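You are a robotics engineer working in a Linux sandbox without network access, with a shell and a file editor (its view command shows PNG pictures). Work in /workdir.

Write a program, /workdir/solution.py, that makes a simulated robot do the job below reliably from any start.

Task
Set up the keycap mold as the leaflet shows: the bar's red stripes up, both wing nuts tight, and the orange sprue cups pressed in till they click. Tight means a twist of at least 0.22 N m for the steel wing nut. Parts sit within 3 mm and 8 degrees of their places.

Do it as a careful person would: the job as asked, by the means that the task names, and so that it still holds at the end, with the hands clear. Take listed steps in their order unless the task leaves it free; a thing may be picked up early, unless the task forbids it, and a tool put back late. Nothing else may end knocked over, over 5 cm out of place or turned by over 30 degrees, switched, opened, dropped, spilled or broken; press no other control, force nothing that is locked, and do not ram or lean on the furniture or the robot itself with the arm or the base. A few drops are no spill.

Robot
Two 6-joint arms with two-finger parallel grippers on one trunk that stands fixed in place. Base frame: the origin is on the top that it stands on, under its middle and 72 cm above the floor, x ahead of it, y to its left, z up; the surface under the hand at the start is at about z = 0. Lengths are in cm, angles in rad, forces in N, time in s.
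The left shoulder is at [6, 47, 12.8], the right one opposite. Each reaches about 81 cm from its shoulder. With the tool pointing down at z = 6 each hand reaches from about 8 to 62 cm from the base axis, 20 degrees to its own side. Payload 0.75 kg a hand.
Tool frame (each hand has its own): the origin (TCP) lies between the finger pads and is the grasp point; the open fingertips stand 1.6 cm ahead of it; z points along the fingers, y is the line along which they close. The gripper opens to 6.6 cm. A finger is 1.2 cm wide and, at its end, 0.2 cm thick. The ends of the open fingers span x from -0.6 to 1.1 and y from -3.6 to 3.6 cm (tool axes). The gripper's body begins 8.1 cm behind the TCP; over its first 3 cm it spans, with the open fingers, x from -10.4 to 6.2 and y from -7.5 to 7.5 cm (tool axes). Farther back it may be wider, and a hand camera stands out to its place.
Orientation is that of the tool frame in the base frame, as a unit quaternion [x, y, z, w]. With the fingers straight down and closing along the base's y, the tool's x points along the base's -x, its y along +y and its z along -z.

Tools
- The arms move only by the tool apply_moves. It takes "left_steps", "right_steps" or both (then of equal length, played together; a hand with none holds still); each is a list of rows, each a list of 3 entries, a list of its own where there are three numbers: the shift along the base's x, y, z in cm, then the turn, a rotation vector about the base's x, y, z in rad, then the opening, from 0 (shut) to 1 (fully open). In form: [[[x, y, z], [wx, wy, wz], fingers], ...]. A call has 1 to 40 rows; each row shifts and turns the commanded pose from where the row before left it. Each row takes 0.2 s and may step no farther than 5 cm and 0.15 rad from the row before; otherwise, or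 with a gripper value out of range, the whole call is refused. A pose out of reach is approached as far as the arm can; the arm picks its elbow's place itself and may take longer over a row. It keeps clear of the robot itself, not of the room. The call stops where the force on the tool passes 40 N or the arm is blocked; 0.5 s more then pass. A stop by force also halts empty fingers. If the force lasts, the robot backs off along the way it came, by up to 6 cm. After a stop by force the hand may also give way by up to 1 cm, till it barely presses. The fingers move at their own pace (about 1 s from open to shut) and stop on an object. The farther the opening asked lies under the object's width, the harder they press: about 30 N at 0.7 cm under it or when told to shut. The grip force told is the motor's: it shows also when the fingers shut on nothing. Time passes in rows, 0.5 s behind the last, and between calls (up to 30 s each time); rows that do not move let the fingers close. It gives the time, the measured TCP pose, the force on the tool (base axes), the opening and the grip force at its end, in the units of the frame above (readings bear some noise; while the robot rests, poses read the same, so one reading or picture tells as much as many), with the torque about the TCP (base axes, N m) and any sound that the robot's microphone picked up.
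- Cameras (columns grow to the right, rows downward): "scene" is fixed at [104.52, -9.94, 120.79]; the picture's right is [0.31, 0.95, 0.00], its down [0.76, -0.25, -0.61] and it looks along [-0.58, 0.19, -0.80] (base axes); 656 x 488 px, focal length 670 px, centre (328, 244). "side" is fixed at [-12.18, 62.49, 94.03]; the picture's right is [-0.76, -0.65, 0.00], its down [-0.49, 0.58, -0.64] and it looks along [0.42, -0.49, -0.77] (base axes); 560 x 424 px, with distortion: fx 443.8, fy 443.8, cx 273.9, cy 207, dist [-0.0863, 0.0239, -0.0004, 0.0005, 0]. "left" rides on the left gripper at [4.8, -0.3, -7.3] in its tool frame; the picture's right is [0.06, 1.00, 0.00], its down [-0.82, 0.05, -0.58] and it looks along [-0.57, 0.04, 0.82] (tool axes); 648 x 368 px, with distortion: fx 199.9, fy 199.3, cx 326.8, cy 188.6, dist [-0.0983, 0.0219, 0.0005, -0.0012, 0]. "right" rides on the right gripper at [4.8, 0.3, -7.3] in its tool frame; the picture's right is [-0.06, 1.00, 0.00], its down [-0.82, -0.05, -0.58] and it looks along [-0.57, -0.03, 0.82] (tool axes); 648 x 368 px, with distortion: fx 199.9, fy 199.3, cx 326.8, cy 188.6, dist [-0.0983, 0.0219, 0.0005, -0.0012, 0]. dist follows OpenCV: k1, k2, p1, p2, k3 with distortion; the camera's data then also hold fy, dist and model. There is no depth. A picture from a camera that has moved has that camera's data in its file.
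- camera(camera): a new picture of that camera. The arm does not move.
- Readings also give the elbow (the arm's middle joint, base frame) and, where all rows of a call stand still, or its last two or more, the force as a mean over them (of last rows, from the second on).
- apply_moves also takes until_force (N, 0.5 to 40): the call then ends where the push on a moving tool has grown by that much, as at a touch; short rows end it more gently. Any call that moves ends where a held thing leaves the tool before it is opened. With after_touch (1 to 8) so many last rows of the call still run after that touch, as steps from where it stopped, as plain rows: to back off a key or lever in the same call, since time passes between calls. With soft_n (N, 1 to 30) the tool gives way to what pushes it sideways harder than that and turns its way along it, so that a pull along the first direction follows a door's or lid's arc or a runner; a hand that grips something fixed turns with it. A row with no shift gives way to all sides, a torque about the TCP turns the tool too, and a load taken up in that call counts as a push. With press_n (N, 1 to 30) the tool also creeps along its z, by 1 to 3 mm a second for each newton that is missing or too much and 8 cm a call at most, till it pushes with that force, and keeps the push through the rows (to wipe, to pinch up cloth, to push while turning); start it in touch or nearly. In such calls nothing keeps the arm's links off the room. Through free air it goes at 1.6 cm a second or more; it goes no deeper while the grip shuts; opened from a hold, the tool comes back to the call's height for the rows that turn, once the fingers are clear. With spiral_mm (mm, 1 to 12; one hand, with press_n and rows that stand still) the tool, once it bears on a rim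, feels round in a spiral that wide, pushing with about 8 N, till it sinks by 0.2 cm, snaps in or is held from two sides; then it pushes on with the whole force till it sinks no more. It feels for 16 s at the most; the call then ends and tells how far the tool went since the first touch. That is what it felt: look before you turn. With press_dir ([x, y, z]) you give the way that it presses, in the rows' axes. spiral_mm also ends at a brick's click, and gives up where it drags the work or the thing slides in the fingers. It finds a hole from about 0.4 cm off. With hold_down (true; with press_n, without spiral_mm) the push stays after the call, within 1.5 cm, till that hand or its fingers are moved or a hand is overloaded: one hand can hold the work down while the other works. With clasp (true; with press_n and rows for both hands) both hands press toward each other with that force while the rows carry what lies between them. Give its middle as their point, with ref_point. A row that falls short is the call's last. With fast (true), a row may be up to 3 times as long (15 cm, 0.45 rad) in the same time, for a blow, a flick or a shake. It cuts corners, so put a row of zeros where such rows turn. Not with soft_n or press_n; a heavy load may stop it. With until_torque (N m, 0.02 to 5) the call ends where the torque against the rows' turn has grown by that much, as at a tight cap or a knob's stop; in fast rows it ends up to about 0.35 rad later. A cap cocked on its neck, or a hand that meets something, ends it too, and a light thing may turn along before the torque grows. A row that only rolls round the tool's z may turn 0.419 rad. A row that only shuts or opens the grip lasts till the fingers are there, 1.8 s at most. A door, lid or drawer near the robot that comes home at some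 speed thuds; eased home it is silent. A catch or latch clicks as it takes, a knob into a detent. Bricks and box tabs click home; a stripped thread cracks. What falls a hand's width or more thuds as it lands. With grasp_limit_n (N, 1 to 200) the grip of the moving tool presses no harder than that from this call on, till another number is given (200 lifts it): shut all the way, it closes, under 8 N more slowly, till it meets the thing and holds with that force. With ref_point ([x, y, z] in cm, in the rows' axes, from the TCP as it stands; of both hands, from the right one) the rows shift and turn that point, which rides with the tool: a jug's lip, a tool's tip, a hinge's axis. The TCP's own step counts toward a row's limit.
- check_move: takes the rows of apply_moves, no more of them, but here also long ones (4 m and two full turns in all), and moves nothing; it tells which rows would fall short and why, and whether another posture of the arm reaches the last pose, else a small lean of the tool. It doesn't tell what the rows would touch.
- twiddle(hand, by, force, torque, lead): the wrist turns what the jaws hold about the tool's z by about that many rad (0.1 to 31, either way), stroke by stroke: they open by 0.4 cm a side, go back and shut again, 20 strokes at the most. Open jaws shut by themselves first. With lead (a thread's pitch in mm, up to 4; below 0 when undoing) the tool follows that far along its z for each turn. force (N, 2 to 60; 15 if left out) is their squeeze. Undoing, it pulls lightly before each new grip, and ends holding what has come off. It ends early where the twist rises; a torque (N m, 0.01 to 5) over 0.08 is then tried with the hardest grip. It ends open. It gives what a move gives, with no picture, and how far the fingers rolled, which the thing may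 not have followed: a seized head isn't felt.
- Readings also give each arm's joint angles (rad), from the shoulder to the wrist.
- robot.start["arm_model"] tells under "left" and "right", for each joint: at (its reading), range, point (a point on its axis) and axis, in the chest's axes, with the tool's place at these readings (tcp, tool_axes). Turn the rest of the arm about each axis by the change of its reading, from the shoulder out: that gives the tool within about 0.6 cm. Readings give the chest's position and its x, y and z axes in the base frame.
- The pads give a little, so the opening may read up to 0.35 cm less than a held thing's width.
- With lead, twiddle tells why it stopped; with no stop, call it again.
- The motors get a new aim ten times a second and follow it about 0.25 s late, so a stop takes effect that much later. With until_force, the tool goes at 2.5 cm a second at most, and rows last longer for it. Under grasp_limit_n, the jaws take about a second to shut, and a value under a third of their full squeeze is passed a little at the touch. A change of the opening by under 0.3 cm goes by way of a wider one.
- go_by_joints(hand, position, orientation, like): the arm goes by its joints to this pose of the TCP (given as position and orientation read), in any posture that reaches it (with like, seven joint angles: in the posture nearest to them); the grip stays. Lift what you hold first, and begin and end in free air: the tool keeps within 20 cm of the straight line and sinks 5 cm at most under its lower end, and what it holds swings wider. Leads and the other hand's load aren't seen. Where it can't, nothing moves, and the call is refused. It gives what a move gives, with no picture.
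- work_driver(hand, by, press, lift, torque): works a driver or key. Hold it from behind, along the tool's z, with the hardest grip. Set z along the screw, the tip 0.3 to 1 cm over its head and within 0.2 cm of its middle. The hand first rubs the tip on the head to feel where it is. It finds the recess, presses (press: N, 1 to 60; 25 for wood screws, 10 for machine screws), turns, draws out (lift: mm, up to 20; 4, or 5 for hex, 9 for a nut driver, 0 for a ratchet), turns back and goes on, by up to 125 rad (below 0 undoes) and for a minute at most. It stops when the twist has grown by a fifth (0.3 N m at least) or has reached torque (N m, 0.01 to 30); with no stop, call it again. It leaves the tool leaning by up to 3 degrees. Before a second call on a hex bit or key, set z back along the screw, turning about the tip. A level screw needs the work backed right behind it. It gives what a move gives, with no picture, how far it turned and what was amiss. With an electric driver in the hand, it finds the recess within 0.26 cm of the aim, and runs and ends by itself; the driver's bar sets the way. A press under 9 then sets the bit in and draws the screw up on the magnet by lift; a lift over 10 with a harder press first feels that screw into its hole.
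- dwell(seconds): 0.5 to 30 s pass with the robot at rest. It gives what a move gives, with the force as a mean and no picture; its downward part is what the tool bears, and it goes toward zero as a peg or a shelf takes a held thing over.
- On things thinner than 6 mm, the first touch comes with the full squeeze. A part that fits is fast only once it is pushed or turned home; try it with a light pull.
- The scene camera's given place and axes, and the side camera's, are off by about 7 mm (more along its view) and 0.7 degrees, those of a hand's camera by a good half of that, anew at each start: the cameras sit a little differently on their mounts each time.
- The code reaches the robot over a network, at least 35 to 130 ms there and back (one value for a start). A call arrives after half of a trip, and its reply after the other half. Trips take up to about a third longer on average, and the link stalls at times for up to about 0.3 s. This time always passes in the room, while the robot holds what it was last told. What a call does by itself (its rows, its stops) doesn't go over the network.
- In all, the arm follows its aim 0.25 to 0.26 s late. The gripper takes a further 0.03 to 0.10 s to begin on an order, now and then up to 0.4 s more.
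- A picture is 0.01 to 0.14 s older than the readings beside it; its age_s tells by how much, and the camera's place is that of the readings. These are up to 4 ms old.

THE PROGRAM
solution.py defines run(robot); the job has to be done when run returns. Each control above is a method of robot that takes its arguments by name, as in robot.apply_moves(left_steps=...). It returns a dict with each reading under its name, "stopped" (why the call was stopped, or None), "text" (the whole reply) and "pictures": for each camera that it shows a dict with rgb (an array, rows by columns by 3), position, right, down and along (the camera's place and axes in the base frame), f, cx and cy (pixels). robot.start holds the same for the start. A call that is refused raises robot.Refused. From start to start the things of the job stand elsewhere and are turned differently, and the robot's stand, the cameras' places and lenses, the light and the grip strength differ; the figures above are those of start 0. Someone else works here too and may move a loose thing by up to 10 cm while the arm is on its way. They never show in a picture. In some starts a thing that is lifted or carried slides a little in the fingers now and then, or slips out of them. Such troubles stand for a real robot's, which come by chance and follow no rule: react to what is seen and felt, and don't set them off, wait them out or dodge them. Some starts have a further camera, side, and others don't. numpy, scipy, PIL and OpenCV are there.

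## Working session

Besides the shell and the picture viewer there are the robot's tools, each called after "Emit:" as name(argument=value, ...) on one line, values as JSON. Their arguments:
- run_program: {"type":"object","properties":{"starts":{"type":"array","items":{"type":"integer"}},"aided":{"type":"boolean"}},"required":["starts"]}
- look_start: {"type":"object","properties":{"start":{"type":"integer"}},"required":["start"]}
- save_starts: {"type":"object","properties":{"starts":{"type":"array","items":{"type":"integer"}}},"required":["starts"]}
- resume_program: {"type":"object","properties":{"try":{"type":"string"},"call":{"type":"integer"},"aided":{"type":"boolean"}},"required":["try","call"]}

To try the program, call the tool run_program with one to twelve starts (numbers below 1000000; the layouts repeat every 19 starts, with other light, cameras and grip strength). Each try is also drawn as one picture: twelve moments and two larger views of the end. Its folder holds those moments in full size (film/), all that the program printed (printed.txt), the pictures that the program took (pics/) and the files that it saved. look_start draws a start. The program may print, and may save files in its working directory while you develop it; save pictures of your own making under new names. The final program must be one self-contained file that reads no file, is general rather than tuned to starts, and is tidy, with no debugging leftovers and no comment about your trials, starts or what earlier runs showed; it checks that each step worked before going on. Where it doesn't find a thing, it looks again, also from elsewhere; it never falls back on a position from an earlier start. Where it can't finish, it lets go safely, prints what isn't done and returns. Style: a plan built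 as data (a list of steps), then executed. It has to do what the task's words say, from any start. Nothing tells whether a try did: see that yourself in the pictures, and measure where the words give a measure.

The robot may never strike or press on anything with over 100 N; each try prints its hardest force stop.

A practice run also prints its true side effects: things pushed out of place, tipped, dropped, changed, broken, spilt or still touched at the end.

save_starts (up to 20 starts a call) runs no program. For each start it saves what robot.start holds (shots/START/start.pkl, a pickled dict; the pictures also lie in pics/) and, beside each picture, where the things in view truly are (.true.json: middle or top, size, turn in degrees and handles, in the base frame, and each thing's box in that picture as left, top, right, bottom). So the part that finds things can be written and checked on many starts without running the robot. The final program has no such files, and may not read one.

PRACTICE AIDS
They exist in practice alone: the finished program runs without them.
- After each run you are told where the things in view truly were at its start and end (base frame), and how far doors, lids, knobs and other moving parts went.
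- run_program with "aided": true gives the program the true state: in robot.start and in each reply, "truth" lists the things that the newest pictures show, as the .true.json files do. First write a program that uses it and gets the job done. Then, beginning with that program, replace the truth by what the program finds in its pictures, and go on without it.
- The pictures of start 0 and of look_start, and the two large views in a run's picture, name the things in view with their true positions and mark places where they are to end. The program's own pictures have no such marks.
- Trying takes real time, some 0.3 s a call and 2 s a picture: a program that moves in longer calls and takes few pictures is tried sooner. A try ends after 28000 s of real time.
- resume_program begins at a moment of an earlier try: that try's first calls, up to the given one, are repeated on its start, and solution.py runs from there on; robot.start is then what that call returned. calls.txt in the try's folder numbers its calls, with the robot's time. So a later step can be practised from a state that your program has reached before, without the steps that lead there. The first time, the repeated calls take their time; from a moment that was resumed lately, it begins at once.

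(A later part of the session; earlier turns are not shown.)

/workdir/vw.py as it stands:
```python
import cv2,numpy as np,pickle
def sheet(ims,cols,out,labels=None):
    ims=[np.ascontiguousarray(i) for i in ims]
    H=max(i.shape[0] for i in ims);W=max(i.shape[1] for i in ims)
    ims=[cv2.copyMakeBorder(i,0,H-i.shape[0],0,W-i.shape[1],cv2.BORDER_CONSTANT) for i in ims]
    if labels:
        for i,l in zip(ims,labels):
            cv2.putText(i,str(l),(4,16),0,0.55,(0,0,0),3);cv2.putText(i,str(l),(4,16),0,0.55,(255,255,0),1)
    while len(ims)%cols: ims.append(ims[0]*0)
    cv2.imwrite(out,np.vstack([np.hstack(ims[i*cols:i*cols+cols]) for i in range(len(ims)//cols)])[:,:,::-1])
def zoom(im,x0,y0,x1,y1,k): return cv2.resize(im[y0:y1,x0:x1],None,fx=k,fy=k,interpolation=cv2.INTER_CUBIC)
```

```bash
cd /workdir && cat src/a_geometry.py src/d_world.py; cat tro.sh tf.sh tq2.py
```

```text
"""Sets up the keycap mold: blocks, cores, clamp bar, wing nuts and sprue cups.

The hand cameras fit edge models of the kit's parts. One Kalman filter holds the parts' poses,
the arms' joint errors and the cameras' mounts. Lengths are in cm, angles in rad.
"""
import itertools
import re

import cv2
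import numpy as np
from numpy.linalg import inv, norm
from scipy.spatial.transform import Rotation


class Trouble(Exception):
    """A step did not work out."""


# ---------------------------------------------------------------- geometry

def frame(shift=(0, 0, 0), turn=(0, 0, 0)):
    """A 4x4 pose from a shift and a rotation vector or matrix."""
    pose = np.eye(4)
    turn = np.array(turn, float)
    pose[:3, :3] = cv2.Rodrigues(turn)[0] if turn.ndim == 1 else Rotation.from_matrix(turn).as_matrix()
    pose[:3, 3] = shift
    return pose


def turn_of(pose):
    return Rotation.from_matrix(pose[:3, :3]).as_rotvec()


def tilt_of(pose):
    return np.arccos(np.clip(pose[2, 2], -1, 1))


def yaw_of(pose):
    return np.arctan2(pose[1, 0], pose[0, 0])


def wrap(angle, period=2 * np.pi):
    return (angle + period / 2) % period - period / 2


def raised(pose, by):
    return frame((0, 0, by)) @ pose


def transform(pose, points):
    return np.asarray(points, float) @ pose[:3, :3].T + pose[:3, 3]


def exp_twists(twists):
    """Rotation matrices and shifts of many twists (shift part first)."""
    v, w = twists[:, :3], twists[:, 3:]
    a = np.maximum(norm(w, axis=1, keepdims=True), 1e-4)
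    wv = np.cross(w, v)
    shifts = v + (1 - np.cos(a)) / a ** 2 * wv + (a - np.sin(a)) / a ** 3 * np.cross(w, wv)
    return Rotation.from_rotvec(w).as_matrix(), shifts


def exp_twist(twist):
    turns, shifts = exp_twists(np.asarray(twist, float)[None])
    return np.block([[turns[0], shifts.T], [0, 0, 0, 1]])


def log_twist(pose):
    p, w = pose[:3, 3], turn_of(pose)
    return np.r_[p - np.cross(w, p) / 2 + np.cross(w, np.cross(w, p)) / 12, w]


def adjoint(pose):
    turn = pose[:3, :3]
    return np.block([[turn, np.cross(pose[:3, 3], turn.T).T], [np.zeros((3, 3)), turn]])


# ---------------------------------------------------------------- what the robot believes

class Body:
    """A rigid thing. Its pose is kept relative to its parent; six filter states are its error."""

    def __init__(self, world, name, shape=None):
        self.world, self.name, self.shape = world, name, shape
        self.states = world.add_states()
        self.parent = self.local = None

    @property
    def known(self):
        return self.local is not None

    @property
    def pose(self):
        return self.parent.pose @ self.local if self.parent else self.local

    def put(self, parent, local, spread):
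        self.parent, self.local = parent, local
        self.world.fade(self.states, 0, spread)

    def loosen(self, spread):
        self.world.fade(self.states, 1, spread)

    def jacobian(self):
        """The body's twist in the room for a change of the filter's states."""
        result = self.parent.jacobian() if self.parent else np.zeros((6, len(self.world.covariance)))
        result[:, self.states] += adjoint(self.pose)
        return result

    def correct(self, change):
        if self.known:
            self.local = self.local @ exp_twist(change[self.states])


class Chain:
    """An arm's kinematics. Its true joints are the read ones plus a fixed and a wandering error."""
    JOINTS = [0, 1, 3, 4, 5, 6]
    FIXED_ERROR = np.array([0.015, 0.018, 0.018, 0.04, 0.035, 0.06])
    WANDER = np.array([0.002, 0.003, 0.003, 0.004, 0.004, 0.004])

    def __init__(self, world, name, start):
        model = start["arm_model"][name]
        chest = frame(start["chest position"], np.array(start["chest axes"]).T)
        self.world, self.name, self.shape = world, name, Fingers()
        self.zero, self.limits = np.array(model["at"])[self.JOINTS], np.array(model["range"])[self.JOINTS]
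        self.points = transform(chest, model["point"])[self.JOINTS]
        axes = np.array(model["axis"])[self.JOINTS] @ chest[:3, :3].T
        self.axes = axes / norm(axes, axis=1, keepdims=True)
        self.tool = chest @ frame(model["tcp"], np.array(model["tool_axes"]).T)
        self.read, self.fixed, self.wander = self.zero.copy(), np.zeros(6), np.zeros(6)
        self.fixed_states, self.wander_states = world.add_states(), world.add_states()
        world.fade(self.fixed_states, 0, self.FIXED_ERROR)
        world.fade(self.wander_states, 0, self.WANDER)

    @property
    def error(self):
        return self.fixed + self.wander

    @property
    def joints(self):
        return self.read + self.error

    @property
    def pose(self):
        return self.forward(self.joints)[0]

    def forward(self, joints):
        """The tool's pose, and each joint's twist."""
        pose, points, axes = np.eye(4), [], []
        for point, axis, angle in zip(self.points, self.axes, joints - self.zero):
            points.append(transform(pose, point))
            axes.append(pose[:3, :3] @ axis)
            hinge = frame(turn=axis * angle)
            hinge[:3, 3] = point - hinge[:3, :3] @ point
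            pose = pose @ hinge
        return pose @ self.tool, np.c_[np.cross(points, axes), axes].T

    def inverse(self, goal, joints, free=slice(None), tilt_weight=20.0):
        """The joints near the given ones that bring the tool closest to a pose."""
        joints, weight = np.array(joints, float), np.array([1, 1, 1, tilt_weight, tilt_weight, 20])
        for _ in range(40):
            pose, twists = self.forward(joints)
            tip = transform(pose, (0, 0, Fingers.TIP))
            miss = np.r_[transform(goal, (0, 0, Fingers.TIP)) - tip, turn_of(goal @ inv(pose))]
            slope = (adjoint(frame(-tip)) @ twists)[:, free] * weight[:, None]
            step = np.linalg.solve(slope.T @ slope + 0.1 * np.eye(slope.shape[1]), slope.T @ (miss * weight))
            joints[free] += step / max(1, abs(step).max() / 0.4)
            if abs(step).max() < 1e-5:
                break
        return joints

    def take_reading(self, pose, roughly):
        read = self.inverse(pose, roughly)
        travel = norm(read - self.read)
        keep = np.exp(-0.4 * travel - min(0.04, 4 * travel))
        self.read, self.wander = read, keep * self.wander
        self.world.fade(self.wander_states, keep, self.WANDER * np.sqrt(1 - keep ** 2))

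    def jacobian(self):
        result = np.zeros((6, len(self.world.covariance)))
        result[:, self.fixed_states] = result[:, self.wander_states] = self.forward(self.joints)[1]
        return result

    def correct(self, change):
        self.fixed, self.wander = self.fixed + change[self.fixed_states], self.wander + change[self.wander_states]


def crossed(eye, points, middle, half):
    """Which of the lines from the eye to the points pass through a box."""
    ways = points - eye + 1e-9
    a, b = (np.subtract(middle, half) - eye) / ways, (np.add(middle, half) - eye) / ways
    return np.minimum(a, b).max(1).clip(0, None) < np.maximum(a, b).min(1).clip(None, 1)


class World:
    """The Kalman filter over all bodies and arms."""
    MODEL_ERROR = np.array([0.012, 0.012, 0.025, 0.003, 0.002, 0.001])

    def __init__(self):
        self.covariance = np.zeros((0, 0))
        self.members, self.things = [], []

    def add_states(self):
        self.covariance = np.pad(self.covariance, (0, 6))
        return slice(len(self.covariance) - 6, len(self.covariance))

    def add_thing(self, name, shape):
        thing = Body(self, name, shape)
        self.members.append(thing)
        self.things.append(thing)
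        return thing

    def fade(self, states, keep, spread):
        self.covariance[states] *= keep
        self.covariance[:, states] *= keep
        self.covariance[states, states] += np.diag(np.square(spread))

    def hidden(self, eye, points, but=None):
        """Which points the known things hide from the eye."""
        result = np.zeros(len(points), bool)
        for thing in self.things:
            if thing.known and thing is not but:
                back = inv(thing.pose)
                own_eye, own_points = transform(back, eye), transform(back, points)
                for middle, half in thing.shape.solids:
                    result |= crossed(own_eye, own_points, middle, np.add(half, 0.12))
        return result

    def distance(self, points, but=None):
        """How near some points come to the known things."""
        return min(norm(np.maximum(abs(transform(inv(thing.pose), points) - middle) - half, 0), axis=1).min()
                   for thing in self.things if thing.known and thing is not but for middle, half in thing.shape.solids)

    def _slope(self, body, camera):
        return adjoint(inv(body.pose)) @ (body.jacobian() - camera.jacobian())

    def fit(self, view, body):
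        """Fits a body's edges in a view, without believing the result yet."""
        slope = self._slope(body, view.camera)
        covariance = slope @ self.covariance @ slope.T + np.diag(self.MODEL_ERROR ** 2)
        return Fit(view, inv(view.camera.pose) @ body.pose, covariance, lambda pose: view.edges(body, pose))

    def believe(self, view, body, fit):
        slope, weight = self._slope(body, view.camera), inv(fit.covariance)
        gain = self.covariance @ slope.T @ weight
        wanted = slope @ gain @ log_twist(inv(fit.guess) @ fit.pose)
        change = gain @ log_twist(inv(fit.guess) @ fit.pose)
        for _ in range(3):
            for member in self.members:
                member.correct(change)
            change = gain @ (wanted - log_twist(inv(view.camera.pose @ fit.guess) @ body.pose))
        self.covariance -= gain @ (fit.covariance - inv(weight + fit.information)) @ gain.T
        self.covariance = (self.covariance + self.covariance.T) / 2

    def observe(self, view, body, support=None, shift=None):
        """True if the body is seen where it should be or shifted a little, False if not, None if out of sight."""
        fit, support = self.fit(view, body), support or body.shape.seen
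        if shift and fit.count >= 16 and not fit.good(body.shape.found):
            covariance = self.covariance.copy()
            body.loosen(shift)
            shifted = self.fit(view, body)
            if shifted.count >= 30 and shifted.good(max(support + 0.1, fit.good(0) * fit.support + 0.12)):
                fit = shifted
            else:
                self.covariance = covariance
        if fit.good(support):
            self.believe(view, body, fit)
        return fit.good(support) if fit.count >= 16 else None


class View(Picture):
    """A picture together with the camera that took it."""

    def __init__(self, data, camera):
        super().__init__(data)
        self.camera = camera

    def finger_mask(self):
        mask = np.zeros(self.size[::-1], np.uint8)
        if self.camera.parent:
            for side, border in ((1, self.size[0]), (-1, 0)):
                corners = self.camera.parent.shape.corners(3.2, 7) * (1, side, 1)
                line = self.project(transform(inv(self.camera.local), corners))
                rest = [(line[-1, 0], self.size[1]), (border, self.size[1]), (border, line[0, 1])]
                cv2.fillPoly(mask, [np.vstack([line, rest]).round().astype(np.int32)], 1)
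        return cv2.dilate(mask, np.ones((5, 5), np.uint8)) > 0

    def shows(self, points):
        """Which points, given in the camera's frame, lie in the picture and beside the fingers."""
        pixels = self.project(points)
        at = np.clip(pixels + 0.5, 0, self.size - 1).astype(int)
        return self.inside(pixels) & (points[..., 2] > 2) & ~self.finger_mask()[at[..., 1], at[..., 0]]

    def edges(self, body, pose):
        """The colours and edges that a body shows when it has this pose in the camera's frame."""
        eye = inv(pose)[:3, 3]
        outline = list(body.shape.outline(eye))
        names = np.array([name for name, edges in outline for _ in edges])
        edges = np.vstack([edges for _, edges in outline])
        if body is self.camera.parent:
            return names, edges
        points, place = edges[:, :3], self.camera.pose @ pose
        seen = self.shows(transform(pose, points))
        seen &= ~body.world.hidden(transform(place, eye), transform(place, points), but=body)
        for middle, half in body.shape.solids:
            within = (abs(points - middle) < np.add(half, 0.15)).all(1)
            seen &= within | ~crossed(eye, points, middle, half)
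        return names[seen], edges[seen]


for d in runs/$1_start*; do echo "## $d: $(grep -h 'Trying to\|Not done\|is set up\|LOST\|heard\|Error\|Trouble:' $d/printed.txt | sed 's/; the commanded pose.*//; s/Trying to [^:]*: //; s/   >> //; s/ apply_moves {.heard.://; s/<run_path>.//' | cut -c1-170 | uniq -c | sed 's/^ *1 //; s/^ *//' | tr '\n' '|')"; done
for d in runs/$1_start*; do echo "## $d $(grep -h '== STEP \(tighten\|run\)\|fine\|stroke.*True\|height' $d/printed.txt | awk '/STEP/{printf "|"} /fine/{printf " %d",$3*100} /stroke/{printf " [%s]",$2} /height/{printf " h%s",$2}')"; done
import pickle,sys,numpy as np
np.set_printoptions(precision=2,suppress=True,linewidth=200)
log=pickle.load(open(sys.argv[1]+'/dev.pkl','rb'))[0]
last=None
for i,(n,k,r) in enumerate(log):
    if k.get('until_torque',0)>0.25:
        h='left' if 'left_steps' in k else 'right'
        tr=[(t['name'][-4:],t['centre'][:2],t['yaw']) for t in r.get('truth') or [] if 'base' in t['name'] or 'nut' in t['name'] and (t['centre'][1]>0)==(h=='left')]
        print(i+1,h[0],len(k[h+'_steps']),r[h+'_joint angles'][6],r[h+'_position'],'F',r[h+'_contact_force'],'M',r[h+'_moment'][2],r[h+'_grip_width'],r[h+'_grip_force'],bool(r['stopped'])*'S',tr if tr!=last else ''); last=tr
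```

```bash
cd /workdir && cat src/c_vision.py src/e_find.py; ls runs start0 start0/pics
```

```text
# ---------------------------------------------------------------- pictures

class Picture:
    DIRECTIONS = 12

    def __init__(self, data):
        self.given_pose = frame(data["position"], np.array([data["right"], data["down"], data["along"]]).T)
        self.focal = np.array([data["f"], data.get("fy", data["f"])])
        self.centre = np.array([data["cx"], data["cy"]]) - 0.5
        self.dist = np.array(data.get("dist", np.zeros(5)), float)
        rgb = np.asarray(data["rgb"], np.float32)
        self.size = np.array(rgb.shape[1::-1])
        self.rgb = self.balanced(rgb)
        self._channels, self._distances = {}, {}

    @staticmethod
    def balanced(rgb):
        """Evens out a hand camera's colour cast, which shows on the dark fingers, and its brightness."""
        some = cv2.blur(rgb, (5, 5))[::4, ::4].reshape(-1, 3)
        cast = some[np.argsort(some.sum(1))[:len(some) // 4]].mean(0) * (0.97, 1, 1.06) + 0.1
        gain = cast.mean() / cast
        some = some * gain
        greys = some[(np.ptp(some, axis=1) < 0.2 * some.max(1)) & (some.min(1) > 60) & (some.max(1) < 220)]
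        return rgb * np.float32(gain * 120 / (np.median(greys) if len(greys) > 100 else 120))

    def project(self, points):
        z = np.maximum(points[..., 2], 0.3)
        x, y = points[..., 0] / z, points[..., 1] / z
        r = x * x + y * y
        k1, k2, p1, p2, k3 = self.dist
        gain = 1 + r * (k1 + r * (k2 + r * k3))
        bent = np.stack([x * gain + 2 * p1 * x * y + p2 * (r + 2 * x * x),
                         y * gain + 2 * p2 * x * y + p1 * (r + 2 * y * y)], -1)
        return bent * self.focal + self.centre

    def inside(self, pixels, margin=4):
        return ((pixels >= margin) & (pixels <= self.size - 1 - margin)).all(-1)

    def pixels_and_normals(self, pose, edges):
        pixels = self.project(transform(pose, edges[:, :3]))
        along = self.project(transform(pose, edges[:, :3] + 0.01 * edges[:, 3:])) - pixels
        along /= norm(along, axis=1, keepdims=True) + 1e-12
        return pixels, along[:, ::-1] * (1, -1)

    def channel(self, name):
        name = "light" if name == "any" else name
        if name not in self._channels:
            self._channels[name] = cv2.GaussianBlur(self.rgb @ np.float32(CHANNELS[name]), (0, 0), 0.6)
        return self._channels[name]

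    def light_at(self, points):
        return cv2.remap(self.channel("light"), self.project(points)[None].astype(np.float32), None, cv2.INTER_LINEAR)[0]

    def distances(self, name):
        """For each direction, how far every pixel is from an edge that rises in that direction."""
        if name not in self._distances:
            smooth = cv2.GaussianBlur(self.channel(name), (0, 0), 0.7)
            gx, gy = cv2.Sobel(smooth, cv2.CV_32F, 1, 0), cv2.Sobel(smooth, cv2.CV_32F, 0, 1)
            edge = cv2.Canny(gx.astype(np.int16), gy.astype(np.int16), 25, 42, L2gradient=True) > 0
            rise, maps = np.arctan2(gy[edge], gx[edge]), []
            for k in range(self.DIRECTIONS):
                match = np.cos(rise - 2 * np.pi * k / self.DIRECTIONS)
                free = np.ones(edge.shape, np.uint8)
                free[edge] = (abs(match) if name == "any" else match) < 0.88
                maps.append(cv2.distanceTransform(free, cv2.DIST_L2, 3))
            self._distances[name] = np.minimum(maps, 99).astype(np.float16)
        return self._distances[name]

    def nearest_edges(self, names, pixels, normals, reach):
        """How far along each normal the best edge lies, and whether there is one."""
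        steps = np.arange(-reach - 1, reach + 1.01, 0.5)
        profile = np.zeros((len(pixels), len(steps)))
        for name, aside in itertools.product(sorted(set(names)), (-1, 0, 1)):
            k = names == name
            at = (pixels[k] + aside * normals[k, ::-1] * (1, -1))[:, None] + steps[:, None] * normals[k, None]
            profile[k] += cv2.remap(self.channel(name), at.astype(np.float32), None, cv2.INTER_CUBIC,
                                    borderMode=cv2.BORDER_REPLICATE) / 3
        rise = profile[:, 2:] - profile[:, :-2]
        rise[names == "any"] = abs(rise[names == "any"])
        before, here, after, steps = rise[:, :-2], rise[:, 1:-1], rise[:, 2:], steps[2:-2]
        score = np.where((here >= before) & (here >= after) & (here > 4.5), here, 0)
        best = np.arange(len(pixels)), (score * np.exp(-0.5 * (steps / reach) ** 2)).argmax(1)
        bend = np.minimum(before[best] - 2 * here[best] + after[best], -1e-6)
        return steps[best[1]] + np.clip(0.25 * (before[best] - after[best]) / bend, -0.5, 0.5), score[best] > 0


class Fit:
    """The pose of an edge model in a picture, from a guess and that guess's covariance."""

    def __init__(self, picture, guess, covariance, edges_at):
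        self.picture, self.guess, self.covariance, self.edges_at = picture, guess, covariance, edges_at
        self.pose, self.information = guess, np.zeros((6, 6))
        self.support = self.surprise = 0.0
        names, edges = edges_at(guess)
        self.count = len(edges)
        if self.count >= 16:
            self._search(names, edges)
            self._refine(*edges_at(self.pose))

    def good(self, support=0.6):
        return self.count >= 16 and self.support >= support and self.surprise < 7

    def _flow(self, edges):
        """How the edges' pixels move with a twist of the model."""
        points = edges[:, :3]
        moves = [np.tile(e, (len(points), 1)) for e in np.eye(3)] + [np.cross(e, points) for e in np.eye(3)]
        pixels = self.picture.project(transform(self.pose, points + 1e-5 * np.array([0 * points] + moves)))
        return (pixels[1:] - pixels[0]) * 1e5

    def _search(self, names, edges):
        """Chamfer matching over poses drawn from the guess's spread, narrowed round by round."""
        picture, random = self.picture, np.random.default_rng(0)
        some = random.permutation(len(edges))[:150]
        names, edges = names[some], edges[some]
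        root = np.linalg.cholesky(self.covariance)
        flow = root.T @ self._flow(edges).reshape(6, -1)
        spread, axes = np.linalg.eigh(flow @ flow.T / len(edges) + 1e-9 * np.eye(6))
        spread = np.sqrt(spread)
        if spread[-1] < 1:
            return
        normals = picture.pixels_and_normals(self.pose, edges)[1]
        way = np.round(np.arctan2(normals[:, 1], normals[:, 0]) / (2 * np.pi) * picture.DIRECTIONS).astype(int)
        rounds = [r for r in ((14, 7), (10, 5), (7, 3), (5, 2), (4, 1.2), (3, 0.7), (3, 0)) if r[1] < 1.5 * spread[-1]]
        draws = 1.2 * random.normal(size=(3000 if spread[-1] > 5 else 800, 6))
        draws[0] = 0
        for cap, step in rounds:
            turns, shifts = exp_twists(draws @ root.T)
            points = transform(self.guess, edges[:, :3] @ turns.transpose(0, 2, 1) + shifts[:, None])
            at = np.clip(picture.project(points) + 0.5, 0, picture.size - 1).astype(int)
            cost = 0.003 * (draws ** 2).sum(1)
            for name in sorted(set(names)):
                k = names == name
                gaps = picture.distances(name)[way[k], at[:, k, 1], at[:, k, 0]].astype(float)
                cost += np.minimum(gaps, cap).sum(1) / cap / len(edges)
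            best = draws[np.argsort(cost)[:30]]
            jitter = random.normal(size=(600, 6)) * np.minimum(0.5, 0.6 * step / spread)
            draws = np.vstack([best, np.repeat(best, 20, axis=0) + jitter @ axes.T])
        self.pose = self.guess @ exp_twist(root @ draws[0])

    def _refine(self, names, edges):
        """Robust Gauss-Newton steps; each colour may also bloom by a fraction of a pixel."""
        self.count = len(edges)
        if self.count < 16:
            return
        blooms = (names[:, None] == np.unique(names)).astype(float)
        bloom = np.zeros(blooms.shape[1])
        prior = np.eye(6 + len(bloom)) / 0.25 ** 2
        prior[:6, :6] = inv(self.covariance)
        for reach in (4, 3, 2, 2, 2):
            pixels, normals = self.picture.pixels_and_normals(self.pose, edges)
            offsets, found = self.picture.nearest_edges(names, pixels, normals, reach)
            offsets -= blooms @ (bloom + 0.2)
            slope = np.c_[(self._flow(edges) * normals).sum(2).T, blooms]
            state, step = np.r_[log_twist(inv(self.guess) @ self.pose), bloom], np.zeros(len(prior))
            for _ in range(3):
                weight = found / (1 + ((offsets - slope @ step) / (0.25 * reach)) ** 2) / 0.6 ** 2
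                total = (slope.T * weight) @ slope + prior
                step = np.linalg.solve(total, slope.T @ (weight * offsets) - prior @ state)
            self.pose, bloom = self.pose @ exp_twist(step[:6]), bloom + step[6:]
        self.information = inv(inv(total)[:6, :6]) - prior[:6, :6]
        self.support = np.mean(found & (abs(offsets - slope @ step) < 0.9))
        self.surprise = np.sqrt(state[:6] @ prior[:6, :6] @ state[:6])


# ---------------------------------------------------------------- finding things

class TopView:
    """A view redrawn as a map of the level plane at some height."""
    SCALE, CORNER, CELLS = 5, np.array([4.0, -56.0]), (280, 560)
    HUES = {"pink": (345, 22, 0.14), "red": (2, 14, 0.3), "teal": (166, 20, 0.3), "yellow": (50, 14, 0.3),
            "orange": (21, 13, 0.5)}  # hue, its leeway, least saturation

    def __init__(self, view, height):
        self.places = np.stack(np.indices(self.CELLS), -1) / self.SCALE + self.CORNER
        points = transform(inv(view.camera.pose), np.dstack([self.places, np.full(self.CELLS, height)]))
        above = view.camera.pose[2, 3] - height
        self.valid = view.shows(points) & (norm(points, axis=2) < 1.9 * above)
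        rgb = cv2.remap(view.rgb, view.project(points).astype(np.float32), None, cv2.INTER_LINEAR)
        self.hue, self.saturation, _ = cv2.split(cv2.cvtColor(cv2.blur(rgb, (3, 3)), cv2.COLOR_RGB2HSV))
        self.light = rgb.mean(2)
        filled = np.where(self.valid, self.light, 120).clip(1, 255).astype(np.uint8)
        self.contrast = self.light / cv2.medianBlur(filled, 15) - 1

    def mask(self, colour):
        if colour == "white":
            return self.valid & (self.light > 165) & (self.saturation < 0.2)
        if colour == "steel":
            return self.valid & (abs(self.contrast) > 0.22) & (self.saturation < 0.3)
        if colour == "board":
            return self.valid & (abs(self.contrast) < 0.2) & (self.saturation < 0.16) & (abs(self.light - 112) < 55)
        hue, leeway, saturation = self.HUES[colour]
        return (self.valid & (abs(wrap(self.hue - hue, 360)) < leeway) & (self.saturation > saturation)
                & (self.light > 40))

    def bare(self, place, radius):
        """The share of a disc in which only the board shows."""
        near = norm(self.places - place, axis=2) < radius
        return self.mask("board")[near].sum() / max(near.sum(), 1)

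    def blobs(self, colour, least, most, bridge=0.6):
        """Middle and heading of the patches of a colour whose area lies between least and most."""
        kernel = cv2.getStructuringElement(cv2.MORPH_ELLIPSE, (int(bridge * self.SCALE) | 1,) * 2)
        mask = cv2.morphologyEx(self.mask(colour).astype(np.uint8), cv2.MORPH_CLOSE, kernel)
        count, labels, stats, _ = cv2.connectedComponentsWithStats(mask)
        for label in range(1, count):
            if least < stats[label, cv2.CC_STAT_AREA] / self.SCALE ** 2 < most:
                places = np.argwhere(labels == label) / self.SCALE + self.CORNER
                long_way = np.linalg.eigh(np.cov(places.T))[1][:, 1]
                yield places.mean(0), np.arctan2(long_way[1], long_way[0])


def level(place, z, yaw):
    return frame((place[0], place[1], z), (0, 0, yaw))


def base_guesses(view):
    """Bases that would explain two differently coloured tags."""
    top = TopView(view, BOARD_TOP + PLATE)
    tags = [(colour, place) for colour in LENGTHS for place, _ in top.blobs(colour, 0.8, 8, bridge=0)]
    for shape in map(Base, itertools.permutations(LENGTHS)):
        for (first, a), (second, b) in itertools.permutations(tags, 2):
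            span = shape.stations[second] - shape.stations[first]
            if abs(norm(b - a) - span) < 0.2 * span:
                pose = level(a, BOARD_TOP, np.arctan2(b[1] - a[1], b[0] - a[0]))
                yield shape, pose @ frame((-shape.stations[first], -Base.TAGS, 0))


def part_guesses(view, part):
    """Poses of a loose part that would explain a patch of its colour where nothing else is known."""
    shape = part.shape
    if isinstance(shape, Bar):
        for place, yaw in TopView(view, BOARD_TOP + 1.6).blobs("red", 15, 90, bridge=3):
            yield level(place, BOARD_TOP + 0.8, yaw), (2, 0.4, 0.4, 0.01, 0.02, 0.04)
        return
    top, area = TopView(view, BOARD_TOP + 0.7 * shape.height), shape.length * shape.width
    for place, yaw in top.blobs(shape.colour, (0.08 if isinstance(shape, Nut) else 0.45) * area, 2.6 * area):
        pose = level(place, BOARD_TOP, yaw)
        if not part.world.hidden(view.camera.pose[:3, 3], transform(pose, [(0, 0, 0.7 * shape.height)]), part)[0]:
            if clearance(part.world, [place], but=part)[0] > 0.8 and top.bare(place, 4) > 0.25:
                for turn in np.arange(0, shape.period - 0.1, np.pi / 4):
                    yield pose @ frame(turn=(0, 0, turn)), (0.6, 0.6, 0.02, 0.004, 0.004, 0.25)


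def clearance(world, places, but=None, above=-np.inf):
    """How far places on the board are from the known things that reach above some height."""
    result = np.full(len(places), 99.0)
    for thing in world.things:
        if thing.known and thing is not but:
            pose = thing.pose
            for middle, half in thing.shape.solids:
                centre = transform(pose, middle)
                if centre[2] + abs(pose[2, :3]) @ half > above:
                    own = (np.array(places)[:, :2] - centre[:2]) @ pose[:2, :3]
                    result = np.minimum(result, norm(np.maximum(abs(own) - half, 0), axis=1))
    return result


def find_base(view, base):
    """Looks for the base anywhere in a view; what is seated in it moves along."""
    old_shape, old_pose, fits, spread = base.shape, base.local, [], (1.0, 1.0, 0.01, 0.001, 0.001, 0.08)
    for shape, pose in base_guesses(view):
        if old_shape is None or shape.stations == old_shape.stations:
            base.shape = shape
            base.put(None, pose, spread)
            fit = base.world.fit(view, base)
            if fit.good(0.88) and fit.count > (100 if old_shape else 240):
                fits.append((fit, shape, pose))
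    base.shape, base.local = old_shape, old_pose
    if fits:
        fit, base.shape, base.local = max(fits, key=lambda entry: entry[0].support - 0.01 * entry[0].surprise)
        base.world.believe(view, base, fit)
    return bool(fits)


def convincing(view, shape, fit):
    """Whether nearly all of a part shows; a nut must also show its dark hole."""
    whole = sum(len(edges) for _, edges in shape.outline(inv(fit.pose)[:3, 3]))
    if isinstance(shape, Nut):
        hole, *hub = view.light_at(transform(fit.pose, [(x, 0, Nut.entry) for x in (0, -0.55, 0.55)]))
        if hole > 0.55 * min(hub):
            return False
    return fit.good(shape.found) and fit.count > 0.75 * whole


def find_part(view, part):
    fits = []
    for pose, spread in part_guesses(view, part):
        part.put(None, pose, spread)
        fit = part.world.fit(view, part)
        if convincing(view, part.shape, fit):
            fits.append((fit, pose, spread))
    part.local = None
    if fits:
        fit, pose, spread = max(fits, key=lambda entry: entry[0].support)
        part.put(None, pose, spread)
        part.world.believe(view, part, fit)
    return part.known


runs:
002_start3
003_start0
003_start1
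003_start4
004_start0
004_start1
004_start2
004_start4
005_start0
005_start1
005_start2
005_start3
005_start4
005_start5
006_start0
007_start0
008_start0
008_start1
008_start3
008_start4
008_start5
008_start6
009_start1
009_start10
009_start3
009_start5
009_start6
009_start7
009_start8
009_start9
011_start3
012_start3
013_start11
013_start12
013_start13
013_start14
013_start15
013_start16
013_start17
013_start18
013_start8
013_start9
014_start11
014_start12
014_start13
014_start17
014_start20
014_start21
014_start22
014_start23
014_start24
014_start25
014_start26
014_start9
015_start27
015_start28
015_start29
015_start30
015_start31
015_start32
015_start33
015_start34
015_start35
015_start36
016_start28
016_start33
016_start36
017_start36
018_start36
019_start36
020_start36
021_start36
022_start36
023_start36
024_start36
025_start36

start0:
pics

start0/pics:
000_left.json
000_left.png
000_right.json
000_right.png
000_scene.json
000_scene.png
000_side.json
000_side.png
```

View /workdir/start0/pics/000_scene.png

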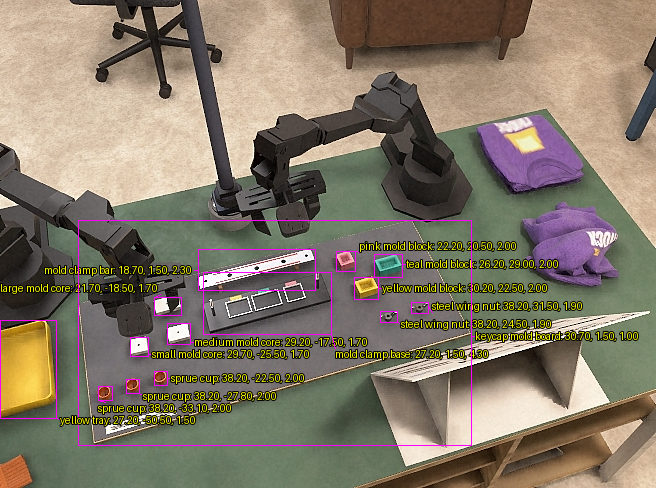

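```bash
cd /workdir && ls v | head -50; cat pv.py; ls runs/016_start36 | head -20; python3 tq2.py runs/025_start36 | cut -c1-200; python3 tq2.py runs/024_start36 | cut -c1-200
```

```text
a.png
b.png
scene0.png
scene1.png
scene2.png
scene3.png
side0.png
side1.png
side2.png
side3.png
import sys,glob,cv2
from vw import *
run=sys.argv[1]; ns=[int(a) for a in sys.argv[2:]]
calls=[int(l.split()[0]) for l in open(run+'/calls.txt') if 'camera' in l]
files=[f for f in sorted(glob.glob(run+'/pics/*.png'),key=lambda f:int(f.split('/')[-1].split('_')[0])) if '/000_' not in f]
fs=[files[calls.index(n)] for n in ns]
sheet([zoom(cv2.imread(f)[:,:,::-1],120,20,540,280,1.0) for f in fs],3,'v/a.png',ns)
calls.txt
dev.pkl
film
film.png
job_012.pkl
job_028.pkl
job_051.pkl
job_067.pkl
job_086.pkl
job_100.pkl
job_120.pkl
job_141.pkl
job_175.pkl
job_192.pkl
job_264.pkl
job_364.pkl
job_393.pkl
job_420.pkl
job_438.pkl
job_455.pkl
25 l 6 -0.681 [27.0, 12.71, 8.74] F [-0.3, -0.8, 0.4] M 0.09 2.24 0.4  [(' nut', [27.2, 12.7], -48.0), ('base', [27.2, 1.5], -90.0)]
26 l 6 -0.977 [26.99, 12.79, 8.73] F [-1.9, 0.9, -2.2] M 0.1 2.24 1.3  [(' nut', [27.2, 12.7], -65.0), ('base', [27.2, 1.5], -90.0)]
27 l 6 -1.281 [26.99, 12.86, 8.72] F [-1.3, 0.4, 1.4] M 0.05 2.24 1.2  [(' nut', [27.2, 12.7], -82.0), ('base', [27.2, 1.5], -90.0)]
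28 l 6 -1.581 [27.05, 12.89, 8.73] F [-0.9, 0.5, -0.2] M 0.04 2.19 0.1  [(' nut', [27.2, 12.7], -103.0), ('base', [27.2, 1.5], -90.0)]
29 l 6 -1.88 [27.03, 12.9, 8.74] F [-0.7, 2.1, 0.6] M 0.07 2.24 1.4  [(' nut', [27.2, 12.7], -117.0), ('base', [27.2, 1.5], -90.0)]
36 l 6 1.438 [27.21, 12.66, 8.68] F [0.4, 0.0, 0.0] M 0.01 2.24 0.1  
37 l 6 1.141 [27.28, 12.63, 8.69] F [1.8, -1.0, -0.9] M 0.07 2.27 0.7  [(' nut', [27.2, 12.7], -125.0), ('base', [27.2, 1.5], -90.0)]
38 l 6 0.838 [27.25, 12.59, 8.7] F [1.8, -2.1, -2.2] M 0.05 2.27 0.4  [(' nut', [27.2, 12.7], -141.0), ('base', [27.2, 1.5], -90.0)]
39 l 6 0.543 [27.2, 12.6, 8.68] F [0.8, -0.8, 1.6] M 0.11 2.27 0.8  [(' nut', [27.2, 12.7], -157.0), ('base', [27.2, 1.5], -90.0)]
40 l 6 0.243 [27.14, 12.59, 8.67] F [-0.8, -1.0, 0.9] M 0.13 2.27 0.4  [(' nut', [27.2, 12.7], -175.0), ('base', [27.2, 1.5], -90.0)]
41 l 6 -0.052 [27.07, 12.61, 8.66] F [-0.4, -0.5, 0.1] M 0.2 2.27 1.1  [(' nut', [27.2, 12.7], 169.0), ('base', [27.2, 1.5], -90.0)]
42 l 6 -0.346 [27.02, 12.65, 8.66] F [-1.8, -0.1, 0.5] M 0.41 2.27 0.9  [(' nut', [27.2, 12.7], 153.0), ('base', [27.2, 1.5], -90.0)]
43 l 6 -0.635 [27.01, 12.73, 8.66] F [-3.6, 1.0, 2.6] M 0.61 2.3 1.6  [(' nut', [27.2, 12.7], 136.0), ('base', [27.2, 1.5], -90.0)]
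44 l 6 -0.929 [27.0, 12.79, 8.68] F [-2.2, 0.9, 3.6] M 0.89 2.32 2.2  [(' nut', [27.2, 12.7], 120.0), ('base', [27.2, 1.5], -90.0)]
45 l 6 -1.216 [27.02, 12.84, 8.66] F [-2.4, 2.5, -0.2] M 1.1 2.32 3.0  [(' nut', [27.2, 12.7], 104.0), ('base', [27.2, 1.5], -90.0)]
46 l 1 -1.243 [27.02, 12.85, 8.66] F [-3.0, 2.8, 3.5] M 1.15 2.35 3.4  [(' nut', [27.2, 12.7], 103.0), ('base', [27.2, 1.5], -90.0)]
47 l 1 -1.269 [27.03, 12.85, 8.67] F [-2.4, 3.1, 0.5] M 1.13 2.35 3.4  [(' nut', [27.2, 12.7], 102.0), ('base', [27.2, 1.5], -90.0)]
48 l 1 -1.29 [27.04, 12.86, 8.67] F [-2.0, 1.8, -2.6] M 1.2 2.35 3.8  [(' nut', [27.2, 12.7], 101.0), ('base', [27.2, 1.5], -90.0)]
26 r 5 1.895 [27.2, -10.19, 8.57] F [-0.7, -2.1, 0.4] M 0.08 2.24 2.0  [(' nut', [27.2, -9.7], -5.0), ('base', [27.2, 1.5], -90.0)]
33 r 6 -1.349 [27.01, -9.98, 8.64] F [0.6, -0.2, -0.2] M 0.02 2.24 0.0  
34 r 6 -1.051 [26.97, -9.88, 8.7] F [0.4, 2.7, -1.3] M 0.06 2.27 0.7  [(' nut', [27.2, -9.7], -17.0), ('base', [27.2, 1.5], -90.0)]
35 r 6 -0.744 [27.06, -9.84, 8.68] F [0.3, 0.9, 0.2] M 0.03 2.24 0.6  [(' nut', [27.2, -9.7], -34.0), ('base', [27.2, 1.5], -90.0)]
36 r 6 -0.449 [27.14, -9.86, 8.69] F [1.3, 1.7, -0.1] M 0.02 2.21 0.8  [(' nut', [27.2, -9.7], -51.0), ('base', [27.2, 1.5], -90.0)]
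37 r 6 -0.148 [27.2, -9.88, 8.7] F [1.1, 2.4, -0.4] M 0.1 2.24 0.5  [(' nut', [27.2, -9.7], -67.0), ('base', [27.2, 1.5], -90.0)]
38 r 6 0.152 [27.25, -9.93, 8.71] F [1.9, 0.5, -0.6] M 0.06 2.02 1.6  [(' nut', [27.2, -9.7], -88.0), ('base', [27.2, 1.5], -90.0)]
39 r 6 0.449 [27.27, -10.05, 8.71] F [0.9, 0.0, -2.2] M 0.09 2.19 1.6  [(' nut', [27.2, -9.7], -102.0), ('base', [27.2, 1.5], -90.0)]
40 r 6 0.747 [27.29, -10.08, 8.7] F [-0.5, -0.3, 0.1] M 0.15 2.21 2.2  [(' nut', [27.2, -9.7], -118.0), ('base', [27.2, 1.5], -90.0)]
41 r 6 1.047 [27.31, -10.09, 8.63] F [2.5, 0.3, 1.8] M 0.17 2.24 2.6  [(' nut', [27.2, -9.7], -135.0), ('base', [27.2, 1.5], -90.0)]
42 r 6 1.346 [27.28, -10.16, 8.62] F [1.2, -1.3, 1.8] M 0.2 2.27 4.0  [(' nut', [27.2, -9.7], -152.0), ('base', [27.2, 1.5], -90.0)]
43 r 6 1.642 [27.25, -10.21, 8.61] F [0.1, -3.1, 0.0] M 0.23 2.27 3.9  [(' nut', [27.2, -9.7], -169.0), ('base', [27.2, 1.5], -90.0)]
44 r 5 1.902 [27.22, -10.24, 8.6] F [-0.3, -2.6, 1.0] M 0.27 2.27 4.5  [(' nut', [27.2, -9.7], 177.0), ('base', [27.2, 1.5], -90.0)]
51 r 6 -1.368 [26.95, -10.06, 8.35] F [-0.2, 1.2, -1.5] M 0.11 2.21 0.9  
52 r 6 -1.077 [26.92, -9.86, 8.39] F [1.8, 5.1, 0.2] M 0.29 2.35 5.6  [(' nut', [27.2, -9.7], 169.0), ('base', [27.2, 1.5], -90.0)]
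53 r 6 -0.777 [26.96, -9.83, 8.42] F [1.5, 4.5, -0.2] M 0.37 2.35 6.3  [(' nut', [27.1, -9.7], 152.0), ('base', [27.2, 1.5], -90.0)]
54 r 6 -0.485 [27.03, -9.84, 8.46] F [2.2, 3.8, 0.2] M 0.43 2.32 8.8  [(' nut', [27.1, -9.7], 135.0), ('base', [27.1, 1.5], -90.0)]
55 r 6 -0.185 [27.08, -9.86, 8.47] F [2.6, 2.9, 0.1] M 0.51 2.32 8.8  [(' nut', [27.1, -9.7], 118.0), ('base', [27.1, 1.5], -90.0)]
56 r 6 0.115 [27.13, -9.88, 8.46] F [2.3, 2.4, 0.2] M 0.52 2.32 8.2  [(' nut', [27.1, -9.7], 101.0), ('base', [27.1, 1.5], -90.0)]
57 r 6 0.414 [27.18, -9.93, 8.45] F [3.0, 3.1, 0.1] M 0.59 2.32 8.6  [(' nut', [27.1, -9.7], 84.0), ('base', [27.1, 1.5], -90.0)]
58 r 6 0.71 [27.24, -9.98, 8.45] F [2.9, 1.2, 0.6] M 0.64 2.35 8.3  [(' nut', [27.1, -9.7], 67.0), ('base', [27.1, 1.5], -90.0)]
59 r 6 0.979 [26.71, -9.93, 8.45] F [1.1, -0.8, 0.4] M 1.51 2.67 13.4  [(' nut', [26.5, -9.7], 56.0), ('base', [26.9, 1.5], -92.0)]
60 r 1 1.018 [26.76, -9.93, 8.45] F [1.5, 0.5, 2.3] M 0.98 2.78 17.5  
61 r 1 1.035 [26.78, -9.94, 8.43] F [0.7, -0.5, 1.4] M 1.36 2.81 18.4  
```

```bash
cd /workdir && cat tq3.py; python3 tq3.py 016 | cut -c1-260; python3 tq2.py runs/016_start28 | cut -c1-170; sh tf.sh 016; sh tf.sh 014
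```

```text
import pickle,sys,glob,numpy as np
for run in sorted(sum([glob.glob('runs/%s_start*'%a) for a in sys.argv[1:]],[])):
    try: log=pickle.load(open(run+'/dev.pkl','rb'))[0]
    except Exception: continue
    out=[];last=None
    for i,(n,k,r) in enumerate(log):
        if k.get('until_torque',0)>0.1:
            h='left' if 'left_steps' in k else 'right'
            if len(k[h+'_steps'])<2: continue
            if h!=last: out.append('|'+h[0].upper()); last=h
            out.append('%d/%d%s'%(100*r[h+'_moment'][2],np.hypot(*r[h+'_contact_force'][:2]),'S'*bool(r['stopped'])))
    print(run[5:],' '.join(out))
016_start28 |L 2/0 3/1 2/0 4/0 5/0 3/0 2/0 8/2 0/2 5/0 |R 5/0 6/0 6/0 4/2 1/2 7/1 6/1 1/1 3/1 6/1 6/0 3/0S |L 21/7 30/5 -4/1S
016_start33 |L 5/2 4/0 5/0 3/1 10/0 7/2 6/0 6/0 0/0 3/0 |R 7/1 8/1 7/3 10/2 9/1 6/1 6/1 7/1 3/1 7/1 6/1 8/0 1/0S |L 20/1 28/2 8/1S
016_start36 |L 5/1 1/1 5/1 7/0 6/1 10/2 9/2 9/2 6/1 4/1 |R 5/1 7/0 5/1 6/1 4/2 6/2 6/0 3/1 7/3 3/0 7/1 9/1 10/0S |L 16/3 31/3 40/2S
329 r 29 1.894 [27.22, -9.41, 8.47] F [0.3, -0.5, -1.8] M 0.06 2.21 0.8  [(' nut', [27.2, -9.7], 6.0), ('base', [27.2, 1.5], -90.0)]
336 r 29 1.703 [27.41, -9.32, 8.05] F [0.1, 0.5, 0.1] M 0.03 2.26 3.0 S [(' nut', [27.2, -9.7], -166.0), ('base', [27.2, 1.5], -90.0)]
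337 r 1 1.712 [27.4, -9.33, 8.05] F [0.0, -1.1, 0.1] M 0.17 2.26 1.8  
338 r 1 1.735 [27.41, -9.32, 8.05] F [-0.3, -1.2, 3.0] M 0.32 2.29 3.3  
339 r 1 1.756 [27.42, -9.32, 8.05] F [0.6, -1.1, 1.5] M 0.39 2.32 4.4  [(' nut', [27.2, -9.7], -167.0), ('base', [27.2, 1.5], -90.0)]
340 r 1 1.782 [27.42, -9.33, 8.05] F [0.8, -0.3, 0.9] M 0.4 2.33 4.5  [(' nut', [27.2, -9.7], -168.0), ('base', [27.2, 1.5], -90.0)]
341 r 1 1.808 [27.42, -9.33, 8.05] F [1.3, 0.2, 1.1] M 0.42 2.33 4.0  [(' nut', [27.2, -9.7], -170.0), ('base', [27.2, 1.5], -90.0)]
353 l 32 -1.883 [26.74, 12.23, 8.83] F [-3.7, 6.1, 3.5] M 0.21 2.32 3.2  [(' nut', [27.2, 12.7], 64.0), ('base', [27.2, 1.5], -90.0)]
360 l 30 -1.885 [26.76, 12.23, 8.62] F [-3.2, 4.3, 0.4] M 0.3 2.32 5.5  [(' nut', [27.2, 12.7], -118.0), ('base', [27.2, 1.5], -90.0)]
367 l 29 0.913 [26.76, 11.79, 8.68] F [-1.3, 0.0, 0.3] M -0.04 2.3 4.3 S [(' nut', [27.2, 12.7], -135.0), ('base', [27.2, 1.5], -90.0)]
368 l 1 0.909 [26.76, 11.78, 8.68] F [-0.3, 0.0, -0.4] M 0.1 2.3 4.4  
369 l 1 0.888 [26.75, 11.77, 8.68] F [-2.7, 1.4, 0.7] M 0.15 2.32 4.6  
370 l 1 0.862 [26.72, 11.77, 8.68] F [-0.6, 0.9, -0.1] M 0.18 2.33 5.0  
371 l 1 0.84 [26.7, 11.77, 8.66] F [-0.7, 1.3, 0.3] M 0.15 2.35 5.4  
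372 l 1 0.813 [26.67, 11.78, 8.66] F [-1.0, 0.5, 2.3] M 0.18 2.38 5.8  
373 l 1 0.787 [26.62, 11.77, 8.67] F [-2.6, 0.8, 1.7] M 0.2 2.39 6.3  
374 l 1 0.763 [26.59, 11.77, 8.68] F [-2.2, 0.4, -0.1] M 0.16 2.38 5.7  
375 l 1 0.733 [26.57, 11.76, 8.67] F [-3.4, 0.8, 3.3] M 0.18 2.4 7.2  
376 l 1 0.71 [26.55, 11.77, 8.66] F [-2.7, 1.0, 5.1] M 0.2 2.4 9.3  
377 l 1 0.689 [26.53, 11.78, 8.66] F [-3.1, 3.3, 5.1] M 0.24 2.41 9.3  
378 l 1 0.661 [26.5, 11.78, 8.66] F [-3.9, 1.1, -0.5] M 0.25 2.42 9.9  
379 l 1 0.635 [26.48, 11.79, 8.67] F [-3.7, 3.6, 3.8] M 0.3 2.44 10.1  
380 l 1 0.621 [26.46, 11.79, 8.67] F [-4.7, 3.4, 5.5] M 0.36 2.44 10.6  
381 l 1 0.595 [26.42, 11.82, 8.67] F [-6.3, 2.9, 5.8] M 0.34 2.45 10.4  
382 l 1 0.569 [26.39, 11.84, 8.67] F [-5.5, 5.5, 6.4] M 0.35 2.46 10.7  
383 l 1 0.545 [26.36, 11.88, 8.67] F [-6.1, 4.5, 6.2] M 0.37 2.46 11.0  [(' nut', [27.3, 12.7], -135.0), ('base', [27.2, 1.5], -90.0)]
384 l 1 0.517 [26.32, 11.91, 8.67] F [-5.3, 5.6, 5.5] M 0.39 2.47 10.9  
## runs/016_start28 | h5.33| [6.03] 17 32 39 40 42 h5.1| [6.19] 10 15 18 15 18 20 16 18 20 24 25 30 36 34 35 37 39 h5.12
## runs/016_start33 | h5.2| [6.16] 5 32 32 34 42 37 41 42 47 h5.07| [6.2] 23 50 72 h5.1
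## runs/016_start36 | h5.19| [6.17] 18 28 35 37 39 40 h5.1| [6.22] 10 17 32 44 74 h5.1
## runs/014_start11 | h5.26| [6.18] -3 3 2 7 8 17 24 15 37 35 49 h5.04| [6.27] 53 73 h5.14
## runs/014_start12 | h5.21| [6.16] 5 35 40 36 41 38 38 46 47 h5.07| [6.22] 19 33 54 73 h5.12
## runs/014_start13 | h5.21| [6.19] 12 32 41 39 40 h5.07| [6.19] 77 h5.15
## runs/014_start17 | h5.19| [6.11] 24 30 34 38 41 37 43 h5.13| [6.22] 7 4 23 34 52 90 h5.07
## runs/014_start20 | h5.27| [6.14] 25 38 42 42 h5.04| [6.31] 54 92 h5.14
## runs/014_start21 | h5.35| [6.08] 20 30 37 35 42 41 h5.07| [6.13] 57 h5.17
## runs/014_start22 | h5.35| [6.15] 14 31 33 44 41 h5.2| [6.17] 41 79 h5.18
## runs/014_start23 | h5.35| [6.16] 15 39 34 39 41 43 h5.11| [6.12] 63 h5.18
## runs/014_start24 | h5.17| [6.12] 14 30 35 35 37 34 40 35 45 h5.11| [6.21] 65 h5.07
## runs/014_start25 | h5.22| [6.16] 19 28 37 35 37 38 42 45 h5.17| [6.2] 50 85 h5.15
## runs/014_start26 | h5.18| [6.17] 11 27 36 34 40 39 40 h5.08| [6.21] 43 80 h5.08
## runs/014_start9 | h5.2| [6.22] 25 25 35 40 41 h5.12| [6.28] 63 h5.09
```

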